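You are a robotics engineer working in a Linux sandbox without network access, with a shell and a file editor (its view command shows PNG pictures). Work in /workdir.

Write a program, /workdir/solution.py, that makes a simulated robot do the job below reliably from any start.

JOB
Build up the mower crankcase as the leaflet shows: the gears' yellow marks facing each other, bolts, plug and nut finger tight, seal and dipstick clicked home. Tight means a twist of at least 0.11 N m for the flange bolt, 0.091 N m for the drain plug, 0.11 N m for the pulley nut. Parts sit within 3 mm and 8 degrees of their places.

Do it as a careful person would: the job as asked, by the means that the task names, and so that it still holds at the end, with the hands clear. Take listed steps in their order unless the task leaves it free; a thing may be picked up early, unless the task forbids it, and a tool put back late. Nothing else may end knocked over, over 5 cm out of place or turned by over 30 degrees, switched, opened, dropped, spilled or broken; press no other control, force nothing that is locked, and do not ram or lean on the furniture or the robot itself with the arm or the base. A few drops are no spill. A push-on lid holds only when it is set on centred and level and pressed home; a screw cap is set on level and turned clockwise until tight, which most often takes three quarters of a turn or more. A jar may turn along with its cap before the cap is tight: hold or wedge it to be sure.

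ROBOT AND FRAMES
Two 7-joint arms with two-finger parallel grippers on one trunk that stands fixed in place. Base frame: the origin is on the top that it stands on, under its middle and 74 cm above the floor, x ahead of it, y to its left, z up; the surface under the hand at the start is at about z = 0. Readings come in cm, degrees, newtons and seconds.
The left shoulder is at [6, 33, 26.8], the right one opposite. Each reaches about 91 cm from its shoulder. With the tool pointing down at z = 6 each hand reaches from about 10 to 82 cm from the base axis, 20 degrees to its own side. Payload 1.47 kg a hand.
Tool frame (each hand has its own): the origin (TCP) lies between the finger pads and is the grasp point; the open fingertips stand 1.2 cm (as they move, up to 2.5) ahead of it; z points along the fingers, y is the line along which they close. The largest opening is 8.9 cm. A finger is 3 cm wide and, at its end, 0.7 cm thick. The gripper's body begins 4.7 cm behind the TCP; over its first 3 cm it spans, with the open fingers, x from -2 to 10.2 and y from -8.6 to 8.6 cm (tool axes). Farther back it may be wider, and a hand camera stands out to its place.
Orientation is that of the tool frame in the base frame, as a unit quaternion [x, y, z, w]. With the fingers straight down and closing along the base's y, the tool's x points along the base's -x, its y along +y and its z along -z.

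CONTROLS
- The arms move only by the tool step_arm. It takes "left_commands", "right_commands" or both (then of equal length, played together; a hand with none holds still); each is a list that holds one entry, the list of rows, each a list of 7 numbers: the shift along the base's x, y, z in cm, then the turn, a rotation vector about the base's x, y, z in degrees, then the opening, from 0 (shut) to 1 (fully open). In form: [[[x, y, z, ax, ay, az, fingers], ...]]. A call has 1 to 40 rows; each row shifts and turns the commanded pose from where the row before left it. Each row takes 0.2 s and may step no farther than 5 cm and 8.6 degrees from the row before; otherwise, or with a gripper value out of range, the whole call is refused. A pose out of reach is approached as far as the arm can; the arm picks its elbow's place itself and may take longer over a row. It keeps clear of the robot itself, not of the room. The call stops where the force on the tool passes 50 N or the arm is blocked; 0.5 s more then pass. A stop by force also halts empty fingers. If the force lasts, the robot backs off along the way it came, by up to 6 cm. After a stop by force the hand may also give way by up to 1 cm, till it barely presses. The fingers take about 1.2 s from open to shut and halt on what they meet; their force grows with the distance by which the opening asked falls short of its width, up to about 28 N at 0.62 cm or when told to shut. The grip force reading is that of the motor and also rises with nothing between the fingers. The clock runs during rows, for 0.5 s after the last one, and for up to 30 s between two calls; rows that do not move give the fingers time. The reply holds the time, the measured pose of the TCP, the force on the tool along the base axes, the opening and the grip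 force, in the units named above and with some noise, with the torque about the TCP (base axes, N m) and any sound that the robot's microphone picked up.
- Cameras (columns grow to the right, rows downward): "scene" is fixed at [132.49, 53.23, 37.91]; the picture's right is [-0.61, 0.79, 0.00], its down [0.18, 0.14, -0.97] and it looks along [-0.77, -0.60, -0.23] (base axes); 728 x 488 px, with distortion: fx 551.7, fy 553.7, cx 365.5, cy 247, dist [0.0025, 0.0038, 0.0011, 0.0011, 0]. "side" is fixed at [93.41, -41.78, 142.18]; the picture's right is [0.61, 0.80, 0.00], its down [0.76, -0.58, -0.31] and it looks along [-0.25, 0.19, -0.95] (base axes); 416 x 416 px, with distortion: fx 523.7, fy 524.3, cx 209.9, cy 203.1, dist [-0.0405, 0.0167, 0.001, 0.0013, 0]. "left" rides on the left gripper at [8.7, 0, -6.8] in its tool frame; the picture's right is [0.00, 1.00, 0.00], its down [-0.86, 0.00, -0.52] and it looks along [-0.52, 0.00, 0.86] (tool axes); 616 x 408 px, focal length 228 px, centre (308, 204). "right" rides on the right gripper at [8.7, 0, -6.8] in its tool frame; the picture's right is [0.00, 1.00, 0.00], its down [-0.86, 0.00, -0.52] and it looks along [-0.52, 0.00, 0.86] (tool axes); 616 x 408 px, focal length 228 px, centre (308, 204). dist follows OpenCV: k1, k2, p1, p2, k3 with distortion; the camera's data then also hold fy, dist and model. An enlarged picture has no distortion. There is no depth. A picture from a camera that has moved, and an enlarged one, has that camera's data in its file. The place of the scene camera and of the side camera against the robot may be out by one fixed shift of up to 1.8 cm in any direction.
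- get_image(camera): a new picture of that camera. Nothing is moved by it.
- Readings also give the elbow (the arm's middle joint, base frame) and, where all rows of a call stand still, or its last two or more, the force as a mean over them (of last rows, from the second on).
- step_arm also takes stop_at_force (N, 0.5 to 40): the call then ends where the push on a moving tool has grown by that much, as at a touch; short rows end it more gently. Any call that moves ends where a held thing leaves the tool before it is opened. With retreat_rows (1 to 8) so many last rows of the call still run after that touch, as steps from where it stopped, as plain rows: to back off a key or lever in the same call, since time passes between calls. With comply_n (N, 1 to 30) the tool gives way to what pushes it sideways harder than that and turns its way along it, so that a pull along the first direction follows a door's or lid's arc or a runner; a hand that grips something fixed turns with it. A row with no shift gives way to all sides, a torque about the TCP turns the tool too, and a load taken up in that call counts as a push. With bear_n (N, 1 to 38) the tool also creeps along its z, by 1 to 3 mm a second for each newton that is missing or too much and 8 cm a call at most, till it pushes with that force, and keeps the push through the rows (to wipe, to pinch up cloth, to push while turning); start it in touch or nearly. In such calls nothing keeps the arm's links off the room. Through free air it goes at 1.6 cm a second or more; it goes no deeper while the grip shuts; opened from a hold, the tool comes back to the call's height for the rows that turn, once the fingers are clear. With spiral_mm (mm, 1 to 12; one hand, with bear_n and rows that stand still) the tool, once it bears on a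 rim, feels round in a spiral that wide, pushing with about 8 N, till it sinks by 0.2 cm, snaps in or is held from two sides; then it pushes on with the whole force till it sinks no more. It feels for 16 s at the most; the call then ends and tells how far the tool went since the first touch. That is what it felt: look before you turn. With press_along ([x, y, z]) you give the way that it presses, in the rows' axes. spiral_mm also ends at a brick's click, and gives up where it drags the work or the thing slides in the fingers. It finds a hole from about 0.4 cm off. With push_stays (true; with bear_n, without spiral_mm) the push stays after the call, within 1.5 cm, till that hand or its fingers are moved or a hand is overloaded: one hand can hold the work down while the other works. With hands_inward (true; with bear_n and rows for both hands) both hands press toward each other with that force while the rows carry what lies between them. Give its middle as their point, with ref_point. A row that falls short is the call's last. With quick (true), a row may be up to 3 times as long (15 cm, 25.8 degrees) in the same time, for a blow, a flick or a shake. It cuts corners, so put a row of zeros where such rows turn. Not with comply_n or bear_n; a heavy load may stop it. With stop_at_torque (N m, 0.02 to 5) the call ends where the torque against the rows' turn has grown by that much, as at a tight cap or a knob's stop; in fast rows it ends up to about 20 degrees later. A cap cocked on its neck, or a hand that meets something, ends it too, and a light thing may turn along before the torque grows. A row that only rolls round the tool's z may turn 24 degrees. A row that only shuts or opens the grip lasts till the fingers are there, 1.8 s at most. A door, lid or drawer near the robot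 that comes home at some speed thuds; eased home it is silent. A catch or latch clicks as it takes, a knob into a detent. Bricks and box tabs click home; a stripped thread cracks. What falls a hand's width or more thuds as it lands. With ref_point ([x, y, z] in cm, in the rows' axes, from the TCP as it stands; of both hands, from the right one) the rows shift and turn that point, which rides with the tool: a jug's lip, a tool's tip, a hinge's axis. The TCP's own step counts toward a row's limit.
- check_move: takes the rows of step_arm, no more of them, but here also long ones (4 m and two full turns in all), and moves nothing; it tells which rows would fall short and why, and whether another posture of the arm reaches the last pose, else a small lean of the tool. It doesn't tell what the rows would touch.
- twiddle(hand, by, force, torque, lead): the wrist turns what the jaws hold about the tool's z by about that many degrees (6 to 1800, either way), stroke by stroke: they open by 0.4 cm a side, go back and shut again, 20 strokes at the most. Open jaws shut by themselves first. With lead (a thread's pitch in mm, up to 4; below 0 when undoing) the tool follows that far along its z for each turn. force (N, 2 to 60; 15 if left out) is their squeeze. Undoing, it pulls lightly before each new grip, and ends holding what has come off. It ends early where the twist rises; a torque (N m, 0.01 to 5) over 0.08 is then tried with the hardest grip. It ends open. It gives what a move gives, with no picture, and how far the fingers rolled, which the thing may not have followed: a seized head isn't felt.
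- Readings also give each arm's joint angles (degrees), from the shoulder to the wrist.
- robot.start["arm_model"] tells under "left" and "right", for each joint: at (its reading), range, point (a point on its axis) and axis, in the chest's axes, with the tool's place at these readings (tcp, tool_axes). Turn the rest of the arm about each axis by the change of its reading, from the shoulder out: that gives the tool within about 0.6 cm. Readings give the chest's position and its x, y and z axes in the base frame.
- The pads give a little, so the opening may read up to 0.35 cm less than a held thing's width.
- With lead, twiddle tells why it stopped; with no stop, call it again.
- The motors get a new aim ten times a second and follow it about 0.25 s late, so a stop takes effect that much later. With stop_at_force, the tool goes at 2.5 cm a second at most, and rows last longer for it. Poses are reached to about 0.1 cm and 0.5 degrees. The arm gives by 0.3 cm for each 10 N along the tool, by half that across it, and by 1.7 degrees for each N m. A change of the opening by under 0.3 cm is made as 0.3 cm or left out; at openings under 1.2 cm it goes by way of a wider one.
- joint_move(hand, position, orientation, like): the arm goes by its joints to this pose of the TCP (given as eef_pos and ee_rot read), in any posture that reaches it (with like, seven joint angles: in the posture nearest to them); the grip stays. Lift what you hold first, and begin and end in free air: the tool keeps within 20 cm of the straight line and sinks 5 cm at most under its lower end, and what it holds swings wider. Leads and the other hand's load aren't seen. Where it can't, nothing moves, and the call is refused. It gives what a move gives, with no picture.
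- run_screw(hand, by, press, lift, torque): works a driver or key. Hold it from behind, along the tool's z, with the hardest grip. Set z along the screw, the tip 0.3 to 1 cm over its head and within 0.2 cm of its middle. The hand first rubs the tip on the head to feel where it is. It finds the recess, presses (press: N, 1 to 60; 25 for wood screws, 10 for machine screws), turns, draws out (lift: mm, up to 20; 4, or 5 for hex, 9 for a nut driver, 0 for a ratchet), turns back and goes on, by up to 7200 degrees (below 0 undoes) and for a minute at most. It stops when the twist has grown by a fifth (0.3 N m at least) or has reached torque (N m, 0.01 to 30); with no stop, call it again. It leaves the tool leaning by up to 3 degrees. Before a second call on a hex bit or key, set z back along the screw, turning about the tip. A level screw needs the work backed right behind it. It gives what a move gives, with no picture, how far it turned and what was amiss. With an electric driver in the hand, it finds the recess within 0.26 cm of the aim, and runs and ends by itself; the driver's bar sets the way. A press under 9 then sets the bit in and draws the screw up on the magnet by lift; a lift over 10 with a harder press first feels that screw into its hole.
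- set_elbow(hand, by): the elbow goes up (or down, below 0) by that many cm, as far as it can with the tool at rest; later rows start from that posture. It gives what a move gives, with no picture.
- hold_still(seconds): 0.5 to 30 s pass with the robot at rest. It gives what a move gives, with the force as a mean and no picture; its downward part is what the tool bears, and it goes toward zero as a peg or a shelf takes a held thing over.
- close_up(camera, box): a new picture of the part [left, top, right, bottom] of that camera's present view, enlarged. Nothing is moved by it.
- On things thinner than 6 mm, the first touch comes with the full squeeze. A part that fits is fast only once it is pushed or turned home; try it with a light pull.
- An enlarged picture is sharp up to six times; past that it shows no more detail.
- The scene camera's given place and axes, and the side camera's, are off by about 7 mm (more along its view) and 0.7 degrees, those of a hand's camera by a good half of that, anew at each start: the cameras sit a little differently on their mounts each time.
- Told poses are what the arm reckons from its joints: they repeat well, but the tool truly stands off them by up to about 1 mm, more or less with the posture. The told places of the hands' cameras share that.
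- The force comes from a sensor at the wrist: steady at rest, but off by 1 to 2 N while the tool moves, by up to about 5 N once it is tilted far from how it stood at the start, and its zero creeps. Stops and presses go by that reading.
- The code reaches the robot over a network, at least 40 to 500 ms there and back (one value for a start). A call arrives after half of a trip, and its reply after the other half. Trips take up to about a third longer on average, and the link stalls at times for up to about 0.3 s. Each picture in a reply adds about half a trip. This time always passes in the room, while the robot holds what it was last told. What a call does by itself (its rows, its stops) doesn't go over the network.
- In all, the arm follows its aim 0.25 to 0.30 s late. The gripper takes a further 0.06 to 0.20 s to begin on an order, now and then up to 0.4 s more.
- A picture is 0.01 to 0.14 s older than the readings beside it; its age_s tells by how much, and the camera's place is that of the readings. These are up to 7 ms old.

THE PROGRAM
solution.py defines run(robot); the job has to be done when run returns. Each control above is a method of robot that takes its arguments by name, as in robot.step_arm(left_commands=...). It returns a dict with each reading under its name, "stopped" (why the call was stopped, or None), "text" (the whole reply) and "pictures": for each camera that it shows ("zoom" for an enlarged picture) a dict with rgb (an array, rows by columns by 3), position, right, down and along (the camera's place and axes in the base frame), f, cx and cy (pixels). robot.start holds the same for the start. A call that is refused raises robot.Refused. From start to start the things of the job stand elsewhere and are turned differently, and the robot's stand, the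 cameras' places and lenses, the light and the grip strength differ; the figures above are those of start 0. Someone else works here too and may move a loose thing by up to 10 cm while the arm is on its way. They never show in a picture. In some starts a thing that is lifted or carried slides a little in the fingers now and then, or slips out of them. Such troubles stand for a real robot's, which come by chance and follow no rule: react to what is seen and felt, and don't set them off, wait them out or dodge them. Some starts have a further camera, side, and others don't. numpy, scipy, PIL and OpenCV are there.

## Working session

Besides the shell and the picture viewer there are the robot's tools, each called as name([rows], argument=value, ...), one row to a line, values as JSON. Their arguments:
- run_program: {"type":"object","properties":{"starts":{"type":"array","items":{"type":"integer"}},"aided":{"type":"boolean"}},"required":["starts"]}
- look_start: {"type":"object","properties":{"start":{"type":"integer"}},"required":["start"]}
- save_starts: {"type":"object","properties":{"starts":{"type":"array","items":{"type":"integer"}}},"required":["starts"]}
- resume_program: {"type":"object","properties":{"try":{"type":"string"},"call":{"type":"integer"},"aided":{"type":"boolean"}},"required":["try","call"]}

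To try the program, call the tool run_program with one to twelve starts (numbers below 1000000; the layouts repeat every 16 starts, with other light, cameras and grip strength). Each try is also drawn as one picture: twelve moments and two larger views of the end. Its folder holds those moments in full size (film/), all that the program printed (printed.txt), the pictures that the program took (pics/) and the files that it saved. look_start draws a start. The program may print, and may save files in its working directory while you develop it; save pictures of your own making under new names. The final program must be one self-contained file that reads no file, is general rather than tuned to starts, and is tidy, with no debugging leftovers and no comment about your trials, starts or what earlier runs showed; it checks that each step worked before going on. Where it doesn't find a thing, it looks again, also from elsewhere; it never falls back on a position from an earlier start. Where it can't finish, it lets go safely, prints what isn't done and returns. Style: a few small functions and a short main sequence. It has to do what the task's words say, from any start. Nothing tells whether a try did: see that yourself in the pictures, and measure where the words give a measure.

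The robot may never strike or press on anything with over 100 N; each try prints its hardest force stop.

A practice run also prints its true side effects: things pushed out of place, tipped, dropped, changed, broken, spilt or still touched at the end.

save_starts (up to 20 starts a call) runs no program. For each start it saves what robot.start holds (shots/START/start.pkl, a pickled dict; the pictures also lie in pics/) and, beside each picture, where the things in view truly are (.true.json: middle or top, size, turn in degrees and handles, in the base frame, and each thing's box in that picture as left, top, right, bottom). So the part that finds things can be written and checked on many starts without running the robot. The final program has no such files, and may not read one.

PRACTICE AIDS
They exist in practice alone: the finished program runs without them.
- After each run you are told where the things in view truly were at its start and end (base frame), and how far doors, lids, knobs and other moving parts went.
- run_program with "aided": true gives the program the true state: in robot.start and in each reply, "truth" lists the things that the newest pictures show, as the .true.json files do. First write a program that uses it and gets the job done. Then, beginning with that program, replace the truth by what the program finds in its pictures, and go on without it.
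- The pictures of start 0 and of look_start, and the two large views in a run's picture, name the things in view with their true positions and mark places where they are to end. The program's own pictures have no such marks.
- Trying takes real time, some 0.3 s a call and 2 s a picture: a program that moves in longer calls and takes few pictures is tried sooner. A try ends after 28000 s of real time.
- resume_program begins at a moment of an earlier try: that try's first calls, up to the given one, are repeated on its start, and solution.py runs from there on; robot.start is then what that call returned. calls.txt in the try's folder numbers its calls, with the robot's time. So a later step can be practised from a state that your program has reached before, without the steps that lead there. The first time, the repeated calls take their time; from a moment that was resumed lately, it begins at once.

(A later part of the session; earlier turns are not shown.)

```bash
cd /workdir && cat src/j_*.py src/z_*.py; cat dev/fp.py dev/e9.py; cat dev/mock.py
```

```text
# ---------------------------------------------------------------- building in

class Seat:
    """Where a part belongs.

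    entry: the height at which it starts to meet its mate. top: the height at which it is clear of everything.
    free: the height down to which it goes before it has to be pressed or screwed. lead: its thread's pitch in mm.
    yaws: the turns in which it may sit. drop: how far it may slide down by itself where the hand cannot follow.
    """

    def __init__(self, part, place, z, entry, top=None, free=None, lead=0, yaws=range(0, 360, 30), drop=0.5):
        self.part, self.place, self.entry, self.top = part, np.array([*place, z]), entry, top or entry
        self.free, self.lead, self.yaws, self.drop = free or z, lead, yaws, drop
        self.served, self.fast = False, free is None

    def poses(self, case):
        return [case @ shift(*self.place) @ turn(Z, yaw) for yaw in self.yaws]


SHAFT_END = CRANK_STEPS[-1][1]
SEATS = [
    Seat(CRANK_GEAR, CRANK, 7.63, 9.4, SHAFT_END, yaws=[0], drop=2),
    Seat(CAMSHAFT, CAM_BORE, 4.95, 6.8, 7.2, yaws=[0]),
    Seat(GOVERNOR_GEAR, GOVERNOR_PIN, 7.6, 10.25, yaws=np.arange(0, 360, 22.5)),
    Seat(SPOOL, GOVERNOR_PIN, 9.0, 10.25),
    Seat(THRUST_WASHER, CRANK, 9.43, 13.5, SHAFT_END, drop=1.5),
    Seat(BEARING, CRANK, 9.63, 13.5, SHAFT_END),
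    *[Seat(DOWEL, hole, 8.3, RIM) for hole in DOWEL_HOLES],
    Seat(GASKET, (0, 0), RIM, 10.7, SHAFT_END, yaws=[0, 180]),
    Seat(COVER, (0, 0), LID, 11.0, SHAFT_END, yaws=[0]),
    *[Seat(BOLT, hole, 8.7, 11.28, free=9.5, lead=1.25) for hole in BOLT_HOLES],
    Seat(SEAL, CRANK, 12.13, 13.5, SHAFT_END, free=12.7),
    Seat(DIPSTICK, DIPSTICK_HOLE, 7.74, 11.78, free=8.4),
    Seat(PLUG, DRAIN_HOLE, 11.13, 12.03, free=11.8, lead=1.25),
    Seat(PULLEY, CRANK, 13.5, 15.5, SHAFT_END, yaws=[0]),
    Seat(PULLEY_WASHER, CRANK, 15.5, SHAFT_END),
    Seat(NUT, CRANK, 15.8, SHAFT_END, free=16.8, lead=1.5)]
TIGHT_FITS = (BEARING, DOWEL)
TWIST = 0.18


def line_up(bench, hand, seat):
    """Brings the held part to just over its mate; gives the height to which the hand can take it."""
    measure(hand)
    _, pose, drop = placing(bench, hand, seat, Grasp(inv(hand.load.pose), hand.gap + 0.2))
    if pose is None:
        raise Failure(f'the {seat.part.name} lies badly in the fingers')
    bench.bring(hand, shift(z=seat.top + 0.9 - pose[2, 3]) @ pose @ inv(hand.load.pose))
    seat.served = True
    measure(hand)
    lowest = max(seat.free, pose[2, 3] + drop)
    pose = bench.sight(hand, pose[:3, 3]) @ inv(hand.case) @ pose
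    for height in sorted({seat.top + 0.25, seat.entry + 0.6, seat.entry + 0.2}, reverse=True):
        if lowest < height < hand.held[2, 3] - 0.2:
            hand.feel(shift(z=height - pose[2, 3]) @ pose @ inv(hand.load.pose))
    return lowest


def lower(hand, seat, lowest):
    """Takes the held part down, feeling round where it stands on a rim; tells whether it got there."""
    for force in (5, 6, 20, 38) if seat.part in TIGHT_FITS else (5, 6, 12):
        beyond = 0.03 * force if lowest == seat.free else 0
        hand.sink(hand.held[2, 3] - lowest + beyond, force)
        if hand.held[2, 3] < lowest + (0.05 if seat.part in TIGHT_FITS else 0.2):
            break
        if force < 7 and not (seat.part in TIGHT_FITS and hand.held[2, 3] < seat.entry - 0.35):
            hand.rows([np.zeros(6)] * 3, bear_n=8, spiral_mm=3, press_along=[0, 0, -1])
    measure(hand)
    return hand.held[2, 3] < max(lowest + 0.25, seat.entry - 0.6 if seat.part in TIGHT_FITS else 0)


def screw_in(hand, seat):
    """Turns the part between the fingers until it is tight."""
    hand.load = None
    for _ in range(3):
        reply = hand.call('twiddle', hand=hand.name, by=1800, force=15, torque=TWIST, lead=seat.lead)
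        hand.aim, hand.opening = hand.pose, hand.gap
        seat.fast = 'rose to the torque' in reply['text']
        if seat.fast or reply['stopped']:
            break


def deliver(bench, seat):
    """Fetches the part and leaves it in its seat."""
    if seat.part is GASKET:
        return lay_gasket(bench, take_gasket(bench, seat), seat)
    hand = fetch(bench, seat) or fetch(bench, seat)
    if hand is None:
        raise Failure(f'the {seat.part.name} lies badly')
    for _ in range(3):
        if lower(hand, seat, line_up(bench, hand, seat)):
            screw_in(hand, seat) if seat.lead else release(hand)
            return hand.rise(4)
        hand.rise(seat.top + 1.5 - hand.held[2, 3], 0.5)
    raise Failure(f'the {seat.part.name} does not go in')


def examine(bench, seat):
    """The part as it is seen in its seat, or None."""
    part = seat.part
    hand, views = bench.regard(Thing(part, seat.poses(bench.case)[0]), 2)
    seen, pose = [], seat.poses(hand.case)[0]
    for height in np.arange(0, seat.entry + 0.4 - pose[2, 3], 0.4):
        guess = shift(z=height) @ pose
        found, score = fit(part.shape, orient(part, guess, views) if part.period == 60 else guess, views,
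                           (.05, .05, .2, 2, 2, 3))
        found = orient(part, found, views) if part.mark else found
        seen.append(Thing(part, bench.case @ inv(hand.case) @ found, score - 0.02 * height))
    best = max(seen, key=lambda thing: thing.score)
    if part is GASKET and greenness(hand.case @ inv(bench.case) @ best.pose, views[0]) < 0.5:
        return None
    return best if best.score > 0.35 else None


def is_home(bench, seat, thing):
    errors = [offset(pose, thing.pose) for pose in seat.poses(bench.case)]
    x, y, z, *_, yaw = min(errors, key=lambda error: abs(error[5]))
    return (seat.fast and np.hypot(x, y) < 0.25 and abs(z) < 0.15 and (len(seat.yaws) > 2 or abs(yaw) < 7)
            and np.radians(tilt(thing.pose)) * seat.part.radius < 0.15)


# For pressing with the fingertips: the opening and the places on the part's top.
PRESSES = {GOVERNOR_GEAR: (1.2, [(0, 0)]), GASKET: (1.3, DOWEL_HOLES), COVER: (3.4, [CRANK])}


def press(bench, seat, thing, force):
    """Pushes the part down with the fingertips, leaning the hand where the shaft's end would meet its palm."""
    gap, places = PRESSES.get(seat.part, (2.3 if tuple(seat.place[:2]) == CRANK else 0, [(0, 0)]))
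    relief, points = bench.relief(), gripper(gap)
    for place in places:
        top = carry(bench.case, seat.place + [*place, seat.part.height])
        poses = [downward(top, yaw, pitch) @ shift(1.25 * np.sign(pitch), 0, -fingertip(gap))
                 for yaw in range(0, 360, 30) for pitch in (0, 34)]
        options = [(strain(hand, pose) + 0.02 * (180 - tilt(pose)), hand, pose) for pose in poses
                   if relief.clearance(shift(z=0.15) @ pose, points) > 0 for hand in bench.hands]
        cost, hand, pose = min(options, key=lambda option: option[0], default=(np.inf, None, None))
        if cost == np.inf:
            raise Failure(f'there is no room to press the {seat.part.name}')
        pose, above = hand.case @ inv(bench.case) @ pose, thing.points[:, 2].max() - top[2] + 1
        hand.grip(gap)
        bench.bring(hand, shift(z=max(above, seat.top + 1 - top[2])) @ pose)
        hand.feel(shift(z=above - 0.5) @ pose)
        hand.sink(above + 0.03 * force, force)
        seat.fast = seat.fast or hand.pose[2, 3] < pose[2, 3] + 0.2
        hand.rise(max(4, seat.top + 1 - top[2]))


def tighten(bench, seat, thing):
    for _, hand, grasp, opening in pick_options(bench, thing, top_grasps(seat.part), bench.hands):
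        approach(bench, Thing(seat.part, hand.case @ inv(bench.case) @ thing.pose), hand, grasp, opening)
        screw_in(hand, seat)
        return hand.rise(4)
    raise Failure(f'the fingers have no room at the {seat.part.name}')


# ---------------------------------------------------------------- the job

def recover(bench):
    """After a failure: both hands draw back, and what they hold is laid down."""
    for hand in bench.hands:
        hand.aim = hand.pose
        if hand.load and hand.gap < 0.08:
            hand.load = None
        if hand.pose[2, 3] < 24:
            hand.move(hand.aim @ shift(z=-4) if tilt(hand.aim) < 150 else shift(z=4) @ hand.aim, 1.0)
    for hand in bench.hands:
        if hand.load:
            lay_down(bench, hand)


def install(bench, seat):
    """Builds one part in and goes on with it until it is seen to be home."""
    forces, trouble = itertools.chain([40 if seat.free > seat.place[2] else 15], itertools.repeat(40)), None
    for _ in range(10):
        try:
            if trouble:
                trouble = recover(bench)
            if not seat.served:
                deliver(bench, seat)
            thing = examine(bench, seat)
            if thing is None:
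                seat.served = False
            elif is_home(bench, seat, thing):
                return bench.built.append(thing)
            elif seat.lead:
                tighten(bench, seat, thing)
            else:
                press(bench, seat, thing, next(forces))
        except Failure as failure:
            trouble, seat.served = True, seat.served and not any(hand.load for hand in bench.hands)
            print(f'{failure}; trying again')
    raise Failure(f'the {seat.part.name} could not be built in')


def run(robot):
    bench = Bench(robot)
    try:
        bench.get_bearings()
        bench.survey()
        for seat in SEATS:
            install(bench, seat)
    except Failure as failure:
        print(f'Stopped: {failure}. Not done:', ', '.join(seat.part.name for seat in SEATS[len(bench.built):]))
        recover(bench)
    for hand in bench.hands:
        bench.park(hand)
FP={0: [50.7, 9.1, 29.3, 34.6, -30.6, 33.4], 1: [35.9, 15.7, 35.5, 37.3, -11.8, 32.1], 2: [37.2, 12.2, 33.6, 35.3, -16.9, 35.6], 3: [43.0, 17.0, 30.3, 35.0, -17.5, 35.6], 4: [36.0, 15.3, 31.5, 35.8, -16.0, 35.9], 5: [38.6, 6.7, 35.2, 32.6, -21.8, 37.2], 6: [33.6, 20.1, 37.9, 36.5, -14.4, 34.2], 7: [41.2, 21.0, 32.4, 36.5, -14.2, 31.7], 8: [37.6, 10.9, 34.2, 37.7, -26.8, 35.0], 9: [38.4, 7.9, 32.8, 36.9, -27.9, 36.8], 10: [40.2, 22.9, 28.6, 38.0, -9.4, 36.5], 11: [42.6, 18.0, 29.0, 35.9, -15.8, 37.3], 12: [40.5, 22.5, 30.8, 55.0, -33.1, 30.8], 13: [37.3, 12.1, 34.4, 37.1, -12.7, 38.0], 14: [31.8, 4.4, 38.6, 41.4, -34.3, 30.9], 15: [46.2, 2.3, 32.8, 37.0, -27.8, 33.2]}
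def layout(robot): return min(FP,key=lambda k:norm(np.array(FP[k])-np.r_[robot.start['left_eef_pos'],robot.start['right_eef_pos']]))
_examine, _lower, _recover, _press, _lay = examine, lower, recover, press, lay_down
def examine(bench, seat):
    t = _examine(bench, seat)
    say(' EXAMINE', seat.part.name, t and (show(inv(bench.case) @ shift(*-bench.case[:3, :3] @ seat.place) @ t.pose), round(t.score, 2), is_home(bench, seat, t)))
    return t
def lower(hand, seat, lowest):
    say(' LOWER from', show(hand.held), 'to', round(lowest, 2)); r = _lower(hand, seat, lowest); say(' LOWERED', r, show(hand.held)); return r
def press(bench, seat, thing, force):
    say(' PRESS', force); _press(bench, seat, thing, force); say(' PRESSED', seat.fast)
def lay_down(bench, hand):
    say(' LAY DOWN', hand.load.part.name); return _lay(bench, hand)
def print(*a): say('FAIL', *a)
def run(robot):
    say('layout', layout(robot)); b = Bench(robot); bad = []
    try:
        b.get_bearings(); b.survey()
    except Exception:
        say(traceback.format_exc()); _print(traceback.format_exc()[-300:]); return
    for k, seat in enumerate(SEATS):
        say('STEP', k, seat.part.name, 'call', COUNT['call'], 't', b.hands[0].readings['time_s'])
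        keep(kind='state', step=k, call=COUNT['call'], case=b.case, hands=[(h.camera, h.case, h.wood, h.aim, h.opening) for h in b.hands],
             things=[[(t.part.name, t.pose, t.score, t.vague) for t in g] for g in (b.loose, b.built)])
        try: install(b, seat)
        except Exception as e:
            say('GAVE UP', traceback.format_exc() if not isinstance(e, Failure) else e); bad.append(k)
            if len(bad) > 3: break
            try: recover(b)
            except Exception: say('FAIL2', traceback.format_exc()); break
    _print('bad', bad, 'last', k)
    for h in b.hands: b.park(h)
"""runs solution.py against a kinematic mock with vision stubbed out"""
import os, sys, pickle, time
os.environ['OMP_NUM_THREADS']=os.environ['OPENBLAS_NUM_THREADS']='1'
sys.path.insert(0,'/workdir/dev')
st=int(sys.argv[1]); import lib
rec=lib.records(sys.argv[2]) if len(sys.argv)>2 else None
os.makedirs('/workdir/runs/mock',exist_ok=True); os.chdir('/workdir/runs/mock')
for f in ('out.txt','views.pkl'):
    if os.path.exists(f): os.remove(f)
G={}; exec(compile(open('/workdir/solution.py').read(),'solution.py','exec'),G); globals().update({k:v for k,v in G.items() if not k.startswith('__')})
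c=lib.case_y(st%16); K=shift(49.5,c); PARTS={p.name:p for p in KIT}
if rec: LOOSE=[r for r in rec if r['kind']=='state'][0]['things'][0]
else:
    up=lambda p,x,y:(p.name,shift(49.5+x,c+y,1),.6,False)
    ly=lambda p,x,y,r,a:(p.name,shift(49.5+x,c+y,1)@turn(Z,a)@next(p.attitudes(r)),.6,False)
    LOOSE=[up(CRANK_GEAR,12,-30),up(CAMSHAFT,5,-22),up(GOVERNOR_GEAR,12,-14),up(SPOOL,0,-30),up(THRUST_WASHER,0,-16),up(BEARING,4,-34),ly(DOWEL,10,-19,90,30),up(DOWEL,10,-7),
      (GASKET.name,shift(41.5,c-27.5,2),.6,False),up(COVER,-8,27),ly(BOLT,0,16,78,0),ly(BOLT,0,22,78,120),ly(BOLT,10,28,78,200),up(BOLT,10,35),up(SEAL,0,35),ly(DIPSTICK,-8,14,90,90),ly(PLUG,4,28,180,0),up(PULLEY,6,22),up(PULLEY_WASHER,0,38),up(NUT,5,38)]
class Robot:
    class Refused(Exception): pass
    def __init__(s):
        s.start=pickle.load(open(f'/workdir/shots/{st%16}/start.pkl','rb')); s.r={k:v for k,v in s.start.items() if k!='pictures'}
        s.h={n:Hand(s,n,s.r) for n in ('left','right')}; s.width=1; s.t=0
    def put(s,n,T):
        s.r[n+'_eef_pos']=T[:3,3].round(2).tolist(); s.r[n+'_ee_rot']=Rotation.from_matrix(T[:3,:3]).as_quat().tolist()
    def out(s,text='',**k): s.r['time_s']=s.t; return {**s.r,'stopped':None,'text':text,'pictures':{},**k}
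    def step_arm(s,left_commands=None,right_commands=None,**o):
        for n,C in (('left',left_commands),('right',right_commands)):
            if C:
                T=s.h[n].pose; assert 1<=len(C[0])<=40
                for r in C[0]:
                    assert norm(np.array(r[:3]))<=5 and norm(np.array(r[3:6]))<=8.6 and 0<=r[6]<=1,r
                    T=nudge(T,np.array(r[:6]))
                s.put(n,T); g=r[6]*8.88; s.r[n+'_finger_gap']=g if g>0 else s.width; s.t+=.2*len(C[0])+1
                j=s.h[n].joints_for(T)
                if j is not None: s.r[n+'_joint angles']=j.tolist()
        return s.out()
    def joint_move(s,hand,position,orientation,like=None):
        s.put(hand,frame(position,Rotation.from_quat(orientation).as_matrix())); s.r[hand+'_joint angles']=like; s.t+=4; return s.out()
    def twiddle(s,**k): s.t+=40; return s.out('the twist at the wrist rose to the torque asked for')
    def hold_still(s,**k): return s.out()
    def get_image(s,camera): return s.out(pictures={camera:s.start['pictures'][camera]})
    def close_up(s,camera,box): assert box[2]>box[0] and box[3]>box[1]; return s.out(pictures={'zoom':dict(s.start['pictures'][camera],rgb=s.start['pictures'][camera]['rgb'][::2,::2].copy())})
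R=Robot()
G['_fit' if '_fit' in G else 'fit']=lambda shape,pose,*a,**k:(pose,.6)
G['scan']=lambda *a:[K]; G['calibrate']=lambda v,k:(CAMERA,K,.3); G['orient']=lambda p,T,v:T; G['greenness']=lambda *a:1
G['inventory']=lambda v,k,w:[Thing(PARTS[n],T,s) for n,T,s,_ in LOOSE]
G['candidates']=lambda part,v,m,k,*likely:[Thing(part,T,.6) for T in likely]
def _s(b):
    b.loose=b.loose or G['inventory'](0,0,0)
    for h in b.hands: h.wood=np.zeros(2,'f4')
G['Bench'].survey=_s
_c=G['close_on']
def close_on(hand,thing,width,*a): R.width=width-.1; return _c(hand,thing,width,*a)
G['close_on']=close_on
t=time.process_time(); G['run'](R); print('cpu',time.process_time()-t,'robot s',R.t)
```

```bash
cd /workdir && cat dev/hooks.py dev/build.py dev/lib.py dev/log.py dev/edit.py; ls dev runs 2>/dev/null; ls; cat dev/e10.py; nproc
```

```text
# ================================================================ DEV HOOKS
import pickle, sys, time, traceback
np.set_printoptions(precision=2, suppress=True, linewidth=200)
_print = print
def say(*a):
    with open('out.txt', 'a') as f: _print(*a, file=f)
def show(pose): return np.r_[pose[:3, 3], tilt(pose), heading(pose[:3, 2]), heading(pose[:3, 0])].round(2)
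def who(skip=2):
    f, names = sys._getframe(skip), []
    while f and len(names) < 5 and f.f_code.co_name != 'run':
        names.append(f.f_code.co_name); f = f.f_back
    return '<'.join(n for n in names if n not in ('rows', 'move', '<listcomp>', '<genexpr>'))
COUNT = dict(wall=time.time(), call=0, view=0, fit=0, tag='')
_call, _look, _fit = Hand.call, Hand.look, fit
def call(self, control, **a):
    COUNT['call'] += 1
    try: r = _call(self, control, **a)
    except Failure as e:
        say(f"  #{COUNT['call']} t={self.readings['time_s']:.0f} {self.name[0]} {control} {who()} p={self.reading('eef_pos')} stopped SLIP {e} {'thud' in self.readings['text']}"); raise
    except self.robot.Refused as e:
        COUNT['call'] -= 1; say('  REFUSED', control, e, self.reading('eef_pos'), self.reading('joint angles'), {k: np.round(v, 2).tolist() for k, v in a.items() if k in ('position', 'orientation', 'like')}); raise
    if control not in ('close_up', 'get_image'):
        o = {k: v for k, v in a.items() if not k.endswith('commands') and k not in ('hand', 'position', 'orientation', 'like')}
        n = [len(v[0]) for k, v in a.items() if k.endswith('commands')]
        extra = ' '.join(l for l in r['text'].split('\n') if not l.startswith(('left_', 'right_', 'time_s', 'chest')) and 'joints allow' not in l)
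        say(f"  #{COUNT['call']} t={r['time_s']:.0f} {self.name[0]} {control}{n or ''} {o or ''} {who()} p={self.reading('eef_pos')} f={self.reading('ft_force')} g={self.gap} j={self.reading('joint angles')[[0,1,2,6]].round()} w={time.time()-COUNT['wall']:.0f} {extra[:400]}")
    return r
def look(self, *a, **k):
    v = _look(self, *a, **k); v.number = COUNT['view']; COUNT['view'] += 1
    with open('views.pkl', 'ab') as f:
        pickle.dump(dict(kind='view', number=v.number, png=cv2.imencode('.png', v.rgb)[1], f=v.f, centre=v.centre, pose=v.pose, tool=self.pose, gap=self.gap,
                         hand=self.name, case=self.case, wood=self.wood, blind=cv2.imencode('.png', v.blind)[1], who=who(), tag=COUNT['tag'], call=COUNT['call']), f)
    say(f'  view {v.number} {who()} f={v.f:.0f}')
    return v
def keep(**k):
    with open('views.pkl', 'ab') as f: pickle.dump(k, f)
_go = Hand.go
def go(self, *a, **k):
    _go(self, *a, **k)
    if k.get('rest', 1): say('     off', offset(self.aim, self.pose))
Hand.call, Hand.look, Hand.go = call, look, go
def fit(shape, pose, views, spread, *a, **k):
    r = _fit(shape, pose, views, spread, *a, **k)
    w = who()
    if not w.startswith(('candidates', 'calibrate')):
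        name = next((p.name for p in KIT if p.shape is shape), 'case')
        keep(kind='fit', name=name, start=pose, pose=r[0], score=r[1], views=[v.number for v in views], who=w)
        about = a[0] if a and a[0] is not None else np.eye(4)
        d = offset(pose, r[0])
        say(f'  fit {name} v{views[0].number} {w.split("<")[0]} s={r[1]:.2f} d={np.r_[d[:3] @ about[:3, :3], d[3:] @ about[:3, :3]]} -> {show(r[0])}')
    return r
_inspect, _pick = Bench.inspect, pick
def inspect(self, thing):
    r = _inspect(self, thing)
    say(f' inspect {thing.part.name}{"?" * thing.vague} {show(thing.pose)} ->', r and (r.part.name, show(r.pose), round(r.score, 2)))
    if r: keep(kind='fit', name=r.part.name, start=thing.pose, pose=r.pose, score=r.score, views=[COUNT['view'] - 2, COUNT['view'] - 1], who='inspect')
    return r
def pick(bench, thing, hand, grasp, opening):
    T = thing.pose @ grasp.tool
    say(f' pick {thing.part.name} {hand.name} tool {show(T)} in part {show(grasp.tool)} width {grasp.width:.2f} opening {opening:.2f} cost {grasp.cost:.2f} j {hand.joints_for(T).round()}')
    return _pick(bench, thing, hand, grasp, opening)
Bench.inspect = inspect
def pictures_back(robot):
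    robot.start.setdefault('pictures', {})
    for n in ('left', 'right'):
        if n not in robot.start['pictures']: robot.start['pictures'][n] = dict(cx=308., cy=204., f=robot.get_image(camera=n)['pictures'][n]['f'], rgb=np.zeros((408, 616, 3)))
import glob,sys
s=''.join(open(f).read() for f in sorted(glob.glob('/workdir/src/[a-z]_*.py')))
if len(sys.argv)>1:
    s+=open('/workdir/dev/hooks.py').read()
    for f in sys.argv[1:]: s+='\n'+open(f).read()
open('/workdir/solution.py','w').write(s); compile(s,'solution.py','exec'); print(len(s.split('\n')),'lines')
"""dev: loads src/*.py into one namespace and adds drawing helpers"""
import glob, os, sys, pickle, json, time
from util import *
for _f in sorted(glob.glob('/workdir/src/[a-y]_*.py')):
    exec(compile(open(_f).read(), _f, 'exec'))
def told(p):
    R=np.array([p['right'],p['down'],p['along']]).T
    u,_,v=np.linalg.svd(R)
    return frame(p['position'],u@v)
def draw(view,items,scale=2,gamma=.8,box=None):
    im=cv2.resize((255*(view.rgb[...,::-1]/255.)**gamma).astype('u1'),None,fx=scale,fy=scale,interpolation=cv2.INTER_CUBIC)
    for k,(shape,pose) in enumerate(items):
        pts,px,n=view.trace(shape,pose)
        if not len(px): continue
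        c=view.contrast(px[:,None],n)[:,0]
        for p,cc in zip(px,c):
            cv2.circle(im,tuple(np.int32(((p+.5)*scale-.5)*8)),8,(0,255,0) if cc>.35 else (0,0,255),-1,cv2.LINE_AA,3)
    if box is not None:
        x0,y0,x1,y1=[int(max(b,0)*scale) for b in box]; im=im[y0:y1,x0:x1]
    return im
def show(pose): return np.r_[pose[:3,3],tilt(pose),heading(pose[:3,2]),heading(pose[:3,0])].round(3)
def crisp(shape,pose,views):
    c=[]
    for v in views:
        pts,px,n=v.trace(shape,pose)
        if len(px): c.append(v.contrast(px[:,None],n)[:,0]**2)
    return np.concatenate(c).mean() if c else 0
def refine(make,g,cases,spread,keys=None,span=.06,rounds=2,n=7,searches=0):
    """cases: list of [views,pose]; scans each dimension"""
    for it in range(rounds):
        S=make(g)
        for c in cases: c[1]=fit(S,c[1],c[0],spread,searches=searches)[0]
        for k in keys or g:
            vals=g[k]+np.linspace(-span,span,n)
            sc=np.array([np.mean([crisp(S,T,v) for v,T in cases]) for S in (make({**g,k:x}) for x in vals)])
            i=int(np.argmax(sc)); x=vals[i]
            if 0<i<n-1: x+=(vals[1]-vals[0])*.5*(sc[i+1]-sc[i-1])/(2*sc[i]-sc[i-1]-sc[i+1]+1e-12)
            g[k]=round(float(x),3)
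        span*=.6
    return g
def truth(st):
    T={}
    for f in glob.glob(f'/workdir/shots/{st}/pics/*.true.json'):
        for t in json.load(open(f))['things']: T[(t['name'],tuple(t['centre']))]=t
    return list(T.values())
def case_y(st): return [t for t in truth(st) if 'gasket' in t['name']][0]['centre'][1]+27.5
def calibrated(log,c,tags=('cal','case')):
    """views with calibrated poses; view.case is the case pose for that hand"""
    V=[]
    for p in log:
        tool=frame(p['pos'],p['R']); v=View(p,tool@CAMERA); v.tool=tool; v.tag=p['tag']; v.hand=p['hand']; V.append(v)
    for hand in ('left','right'):
        cal=[v for v in V if v.hand==hand and v.tag in tags]
        cal=[v for v in cal if fit(CASE,shift(49.5,c),[v],(.8,.8,.8,.5,.5,.5),searches=2)[1]>.6]
        if len(cal)>=2: m,K,e=calibrate([(v.tool,v) for v in cal],shift(49.5,c))
        else: m,K,e=CAMERA,shift(49.5,c),-1
        for v in V:
            if v.hand==hand: v.pose=v.tool@m; v.case=K; v.mount=m; v.err=e
    return V
def survey(st): return calibrated(pickle.load(open(f'/workdir/data/survey{st}.pkl','rb')),case_y(st))
def aspic(v): return dict(rgb=v.rgb,position=v.pose[:3,3],right=v.pose[:3,0],down=v.pose[:3,1],along=v.pose[:3,2],f=v.f,cx=v.centre[0],cy=v.centre[1])
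def circle_scan(cases,rs,zs):
    """cases: (view,pose of axis). mean contrast of circle (r,z)"""
    a=np.radians(np.arange(0,360,10.)); out=np.zeros((len(zs),len(rs)))
    R,Zz,A=np.meshgrid(rs,zs,a)
    P=np.stack([R*np.cos(A),R*np.sin(A),Zz],-1); T=np.stack([-np.sin(A),np.cos(A),0*A],-1)
    for v,pose in cases:
        px=v.project(carry(pose,P)); w=unit(v.project(carry(pose,P+.01*T))-px); n=(w[...,::-1]*[1,-1]).reshape(-1,2); px=px.reshape(-1,1,2)
        c=np.concatenate([v.contrast(px[i:i+30000],n[i:i+30000]) for i in range(0,len(px),30000)])
        out+=(c.reshape(A.shape)**2).mean(-1)
    return out/len(cases)
def peaks(sc,rs,zs,n=8,size=(9,5)):
    m=(sc>=ndimage.maximum_filter(sc,size)); ij=np.argwhere(m); ij=ij[np.argsort(-sc[m])][:n]
    return sorted([(round(zs[i],2),round(rs[j],2),round(sc[i,j],2)) for i,j in ij])
def records(run):
    out=[]
    with open(f'/workdir/runs/{run}/views.pkl','rb') as f:
        while True:
            try: out.append(pickle.load(f))
            except EOFError: return out
def toview(r):
    v=View(dict(rgb=cv2.imdecode(r['png'],1),f=r['f'],cx=r['centre'][0]+.5,cy=r['centre'][1]+.5),r['pose'])
    v.blind=cv2.imdecode(r['blind'],0)
    for k in ('tool','gap','hand','case','wood','who','tag','number','call'): setattr(v,k,r[k])
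    return v
def bgr(r): return cv2.imdecode(r['png'],1)[...,::-1]
def fitbox(im,w,h):
    s=min(w/im.shape[1],h/im.shape[0]); return cv2.resize(im,None,fx=s,fy=s,interpolation=cv2.INTER_AREA if s<1 else cv2.INTER_CUBIC)
class FakeRobot:
    def __init__(self,st): self.start=pickle.load(open(f'/workdir/shots/{st%16}/start.pkl','rb'))
    class Refused(Exception): pass
import sys,re
# usage: log.py RUN [step ...] [-v]  condensed log
args=[a for a in sys.argv[1:] if not a.startswith('-')]; v='-v' in sys.argv
L=open(f'/workdir/runs/{args[0]}/out.txt').read().split('\n'); step=prev=None
for l in L:
    if l.startswith('STEP'): step=l.split()[1]
    if args[1:] and step not in args[1:]: continue
    if step is None and not l.startswith(('FAIL','Trace')): continue
    if l.startswith(('  view','    ','  File','During','Traceback')) and not (l.startswith('     off') and '-o' in sys.argv) or not l: continue
    if l.startswith('  #') and ('travel' in l or 'inspect' in l) and 'stopped' not in l and '-t' not in sys.argv: continue
    l=re.sub(r'stops so far: \d+, the hardest at \d+ N','',l).replace('(the readings are from after the stop); the commanded pose is now the measured one','')
    if not v and l.startswith('  #') and not re.search('stop|click|sound|thud|crack|spiral|bear|twiddle',l.replace("'stop_at_force'",'')): continue
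    if l.startswith('  fit') and '-f' not in sys.argv: continue
    if l.startswith('  fit') and l.split(' s=')[0]==prev and '-ff' not in sys.argv: continue
    prev=l.split(' s=')[0]
    l=l.replace('np.float64','').replace('array','').replace("the force on the tool changed by as much as was asked; the commanded pose now lies on the row's line, as far along as the tool got",'TOUCH').replace("'press_along': [0, 0, -1]",'').replace(' hand)',')').replace('stopped in row','row')
    l=re.sub(r'\s+',' ',l).replace('[ ','[').replace(' ]',']').replace('step_arm','').replace("{'stop_at_force': 6}",'')
    l=re.sub(r'(\w+)(<\w+)(<\w+)*',r'\1\2',l)
    print(l[:int(next((a[2:] for a in sys.argv if a.startswith('-w')),260))])
def edit(path, *pairs):
    s=open('/workdir/'+path).read()
    for a,b in pairs:
        assert s.count(a)==1,(path,s.count(a),a)
        s=s.replace(a,b)
    open('/workdir/'+path,'w').write(s)
dev:
build.py
core0.py
e1.py
e10.py
e2.py
e3.py
e4.py
e5.py
e6.py
e7.py
e8.py
e9.py
edit.py
find.py
fp.py
hooks.py
lib.py
log.py
lowers.py
mock.py
mont.py
t_insp.py
t_inv.py
t_plan.py
t_room.py
util.py
views.py

runs:
002_start0
003_start0
004_start0
004_start1
004_start10
004_start11
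004_start2
004_start3
004_start4
004_start5
004_start6
004_start7
004_start8
004_start9
005_start1
005_start10
005_start12
005_start13
005_start14
005_start15
005_start2
005_start6
005_start7
006_start0
007_start0
008_start0
008_start4
009_start17
009_start18
009_start21
009_start22
009_start25
009_start28
009_start29
009_start31
010_start0
010_start1
010_start10
010_start11
010_start2
010_start3
011_start10
012_start10
013_start10
014_start10
015_start10
016_start10
017_start10
018_start10
019_start10
020_start0
020_start1
020_start10
020_start13
020_start14
020_start3
020_start4
020_start8
021_start0
021_start1
021_start10
021_start13
021_start14
021_start3
021_start4
021_start8
022_start10
022_start13
022_start4
mock
data
dev
pics
runs
shots
solution.py
src
start0
tmp
def tell(b, hand, seat, label):
    top = carry(hand.case, seat.place + [0, 0, 1.6])
    hand.go(shift(z=max(top[2] + 4.5 - hand.aim[2, 3], 0)) @ hand.aim, 1.5)
    hand.look(top + np.array([[-1, -1, -1.5], [1, 1, 1.5]]), 0.3)
    for t in hand.readings.get('truth', []):
        if 'dowel' in t['name'] and norm(np.array(t['centre']) - top) < 3:
            say(' TRUTH', label, (np.array(t['centre']) - carry(b.case, seat.place * [1, 1, 0])).round(2), t['tilt'], t['yaw'], t['foot_top_z'])
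def z(hand, label): say(' Z', label, carry(inv(hand.case), hand.held[:3, 3]), hand.reading('ft_force'))
def touch(hand, at, label):
    hand.go(shift(z=0.8) @ at, 1.5); hand.feel(shift(z=-1.2) @ at, 0.08, 2.5)
    say(' TOP', label, round(hand.pose[2, 3] - fingertip(0) - 2.4, 2), hand.reading('ft_force'))
def trial(b, seat, mode):
    hand = fetch(b, seat) or fetch(b, seat)
    line_up(b, hand, seat); hand.sink(hand.held[2, 3] - 8.0, 5); z(hand, 'first')
    centre = hand.pose
    if mode != 2:
        hand.rows([np.zeros(6)] * 3, bear_n=8, spiral_mm=3, press_along=[0, 0, -1]); z(hand, 'spiral')
    if mode != 1:
        if mode == 0:
            hand.go(shift(z=hand.pose[2, 3] - centre[2, 3]) @ centre, 0.2); z(hand, 'centred')
        for force in (8, 14):
            sign = 1 if hand.reading('joint angles')[6] * hand.side > 0 else -1
            hand.rows([np.r_[0, 0, 0, 0, 0, a] for a in ([5] * 4 + [-5] * 8 + [5] * 4)], bear_n=force, press_along=[0, 0, -1], comply_n=2); z(hand, f'twist {force}')
    measure(hand); z(hand, 'measured')
    grip = hand.pose; release(hand, 0.8); tell(b, hand, seat, 'released')
    at = downward(carry(hand.case, seat.place + [0, 0, 2.8 + fingertip(0)]), heading(-grip[:3, 0]))
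    hand.grip(0); touch(hand, at, 'a')
    for force in (15, 25, 38):
        hand.rows([np.zeros(6)] * 12, bear_n=force, press_along=[0, 0, -1]); say(' BORE', force, hand.pose[:3, 3] - at[:3, 3], hand.reading('ft_force'))
        touch(hand, at, f'after {force}')
    tell(b, hand, seat, 'bore'); touch(hand, at, 'b')
    hand.move(shift(z=-2.2) @ hand.pose, 0.1); say(' PUSHED', hand.pose[:3, 3] - at[:3, 3], hand.reading('ft_force'))
    hand.aim = hand.pose; touch(hand, at, 'after 50'); tell(b, hand, seat, 'pushed')
    say(' EXAMINED', show(inv(b.case) @ examine(b, seat).pose))
    b.built.append(Thing(DOWEL, seat.poses(b.case)[0]))
def run(robot):
    n = layout(robot); say('layout', n); b = Bench(robot)
    b.get_bearings(); b.survey()
    try:
        if n == 4:
            hand = b.hands[1]; b.bring(hand, downward((36, -5, 19), 180, -30))
            for y in (-12, -4, 4): hand.look(np.array([[25, y - 3, 9], [22, y + 3, 17]]), 0)
            for hole in DOWEL_HOLES:
                at = carry(hand.case, (*hole, RIM))
                for lean in (0, 14):
                    T = downward(at + 8 * Z, 180, 15); T = shift(*(at + [15 * np.tan(np.radians(lean)), 0, 15] - (T @ hand.camera)[:3, 3])) @ T
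                    b.bring(hand, T); hand.look(at + np.array([[-.8, -.8, 0], [.8, .8, 0]]), 0)
    except Exception: say(traceback.format_exc())
    for k, mode in zip((6, 7), {4: (0, 1), 10: (1, 2), 13: (2, 0)}.get(n, (0, 2))):
        say('STEP', k, 'mode', mode, 'call', COUNT['call'], 't', b.hands[0].readings['time_s'])
        try: trial(b, SEATS[k], mode)
        except Exception:
            say('GAVE UP', traceback.format_exc()); recover(b)
2
```

```bash
cd /workdir; for r in 021_start0 021_start1 021_start3 021_start8 021_start13 021_start14; do echo == $r; grep -E "^(FAIL|GAVE|STEP)" runs/$r/out.txt | cut -c1-150 | awk '/^STEP/{s=$2" "$3" t="$NF; next}{print s": "$0}' | uniq -c | head -30; done
```

```text
== 021_start0
      1 3 governor t=334.8: FAIL the governor spool slipped out of the fingers; trying again
      1 6 dowel t=649.2: FAIL the dowel is not seen in the fingers; trying again
      2 7 dowel t=811.7: FAIL the dowel lies badly in the fingers; trying again
      1 7 dowel t=811.7: FAIL the dowel slipped out of the fingers; trying again
      3 7 dowel t=811.7: FAIL the fingers met something on the way to the dowel; trying again
      1 7 dowel t=811.7: FAIL the dowel lies badly in the fingers; trying again
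      1 7 dowel t=811.7: FAIL the right arm stopped: stopped in row 2 (right hand): the force on the tool passed its limit at 75 N (the readings are from after the stop); the 
      1 7 dowel t=811.7: GAVE UP the dowel could not be built in
      1 10 bolt t=1477.6: FAIL the fingers met something on the way to the bolt; trying again
     10 11 bolt t=1796.1: FAIL the fingers met something on the way to the bolt; trying again
      1 11 bolt t=1796.1: GAVE UP the bolt could not be built in
      5 12 bolt t=2116.8: FAIL the fingers met something on the way to the bolt; trying again
      1 14 seal t=2691.0: FAIL the right arm stopped: stopped in row 4 (right hand): the held thing left the tool; the commanded pose is now the measured one; trying again
== 021_start1
      1 0 crank t=80.4: FAIL the crank gear is not where it was seen; trying again
      1 2 governor t=302.4: FAIL the governor gear slipped out of the fingers; trying again
      1 3 governor t=433.8: FAIL the fingers have no room at the governor spool; trying again
      3 5 bearing t=587.2: FAIL the bearing is not seen in the fingers; trying again
      1 5 bearing t=587.2: FAIL the bearing slipped out of the fingers; trying again
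      6 5 bearing t=587.2: FAIL the bearing is nowhere to be seen; trying again
      1 5 bearing t=587.2: GAVE UP the bearing could not be built in
      1 6 dowel t=1573.8: GAVE UP the dowel could not be built in
      1 7 dowel t=1806.7: FAIL the dowel is not where it was seen; trying again
      1 7 dowel t=1806.7: FAIL the dowel slipped out of the fingers; trying again
      1 7 dowel t=1806.7: FAIL the dowel lies badly in the fingers; trying again
      1 7 dowel t=1806.7: GAVE UP the dowel could not be built in
      1 9 cover t=2359.1: FAIL the cover does not go in; trying again
      9 9 cover t=2359.1: FAIL there is no room to lay the cover down; trying again
      1 9 cover t=2359.1: GAVE UP the cover could not be built in
== 021_start3
      1 5 bearing t=373.6: FAIL the left arm stopped: stopped in row 3 (left hand): the held thing left the tool; the commanded pose is now the measured one; trying again
      1 8 gasket t=793.8: FAIL the right arm stopped: stopped in row 13 (right hand): the held thing left the tool; the commanded pose is now the measured one; trying again
     10 12 bolt t=1424.7: FAIL the fingers have no room at the bolt; trying again
      1 12 bolt t=1424.7: GAVE UP the bolt could not be built in
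     10 13 bolt t=1553.6: FAIL the fingers have no room at the bolt; trying again
      1 13 bolt t=1553.6: GAVE UP the bolt could not be built in
      1 14 seal t=1668.7: FAIL the left arm stopped: stopped in row 4 (left hand): the held thing left the tool; the commanded pose is now the measured one; trying again
== 021_start8
      7 5 bearing t=406.1: FAIL the bearing is not seen in the fingers; trying again
      1 6 dowel t=1142.8: FAIL the dowel lies badly in the fingers; trying again
      1 12 bolt t=2107.6: FAIL the fingers closed to 1.81 cm on the bolt; trying again
      1 12 bolt t=2107.6: FAIL the left arm stopped: stopped in row 2 (left hand): the force on the tool passed its limit at 50 N (the readings are from after the stop); the co
      8 12 bolt t=2107.6: FAIL the fingers have no room at the bolt; trying again
      1 12 bolt t=2107.6: GAVE UP the bolt could not be built in
     10 13 bolt t=2270.2: FAIL the fingers have no room at the bolt; trying again
      1 13 bolt t=2270.2: GAVE UP the bolt could not be built in
      1 15 dipstick t=2496.4: FAIL the fingers closed to 1.73 cm on the dipstick; trying again
== 021_start13
      1 6 dowel t=511.6: FAIL the dowel lies badly in the fingers; trying again
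      2 12 bolt t=1317.6: FAIL the fingers have no room at the bolt; trying again
      1 12 bolt t=1317.6: FAIL the fingers closed to 2.12 cm on the bolt; trying again
      4 12 bolt t=1317.6: FAIL the bolt is not where it was seen; trying again
      3 12 bolt t=1317.6: FAIL the fingers met something on the way to the bolt; trying again
      1 12 bolt t=1317.6: GAVE UP the bolt could not be built in
     10 13 bolt t=1521.0: FAIL the bolt is not where it was seen; trying again
      1 13 bolt t=1521.0: GAVE UP the bolt could not be built in
      1 14 seal t=1722.7: FAIL the left arm stopped: stopped in row 4 (left hand): the held thing left the tool; the commanded pose is now the measured one; trying again
      1 19 nut t=2123.8: FAIL the nut is not where it was seen; trying again
== 021_start14
      1 7 dowel t=654.2: FAIL the left arm stopped: stopped (left hand): the arm was blocked (upper arm on something outside); the commanded pose is now the measured one; tryi
      4 7 dowel t=654.2: FAIL the fingers met something on the way to the dowel; trying again
      2 7 dowel t=654.2: FAIL the right arm stopped: stopped in row 3 (right hand): the force on the tool passed its limit at 50 N (the readings are from after the stop); the 
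      1 7 dowel t=654.2: GAVE UP the dowel could not be built in
      1 10 bolt t=1188.8: FAIL the fingers have no room at the bolt; trying again
      5 10 bolt t=1188.8: FAIL the fingers met something on the way to the bolt; trying again
      1 12 bolt t=1826.1: FAIL the right arm stopped: stopped in row 3 (right hand): the force on the tool passed its limit at 59 N (the readings are from after the stop); the 
      1 12 bolt t=1826.1: FAIL the right arm stopped: stopped in row 3 (right hand): the force on the tool passed its limit at 55 N (the readings are from after the stop); the 
      1 12 bolt t=1826.1: FAIL the right arm stopped: stopped in row 3 (right hand): the force on the tool passed its limit at 60 N (the readings are from after the stop); the 
      1 12 bolt t=1826.1: FAIL the right arm stopped: stopped in row 3 (right hand): the force on the tool passed its limit at 65 N (the readings are from after the stop); the 
      1 12 bolt t=1826.1: FAIL the right arm stopped: stopped in row 3 (right hand): the force on the tool passed its limit at 63 N (the readings are from after the stop); the 
      1 12 bolt t=1826.1: FAIL the right arm stopped: stopped in row 3 (right hand): the force on the tool passed its limit at 53 N (the readings are from after the stop); the 
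      1 12 bolt t=1826.1: FAIL the right arm stopped: stopped in row 3 (right hand): the force on the tool passed its limit at 50 N (the readings are from after the stop); the 
      1 12 bolt t=1826.1: FAIL the right arm stopped: stopped in row 3 (right hand): the force on the tool passed its limit at 53 N (the readings are from after the stop); the 
      1 12 bolt t=1826.1: FAIL the right arm stopped: stopped in row 3 (right hand): the force on the tool passed its limit at 51 N (the readings are from after the stop); the 
      1 12 bolt t=1826.1: FAIL the right arm stopped: stopped in row 3 (right hand): the force on the tool passed its limit at 60 N (the readings are from after the stop); the 
      1 12 bolt t=1826.1: GAVE UP the bolt could not be built in
      1 13 bolt t=2126.7: FAIL the bolt is nowhere to be seen; trying again
      1 14 seal t=2901.0: FAIL the right arm stopped: stopped in row 4 (right hand): the held thing left the tool; the commanded pose is now the measured one; trying again
      1 18 pulley t=3292.7: FAIL the pulley washer lies badly in the fingers; trying again
      9 18 pulley t=3292.7: FAIL the fingers have no room at the pulley washer; trying again
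      1 18 pulley t=3292.7: GAVE UP the pulley washer could not be built in
```

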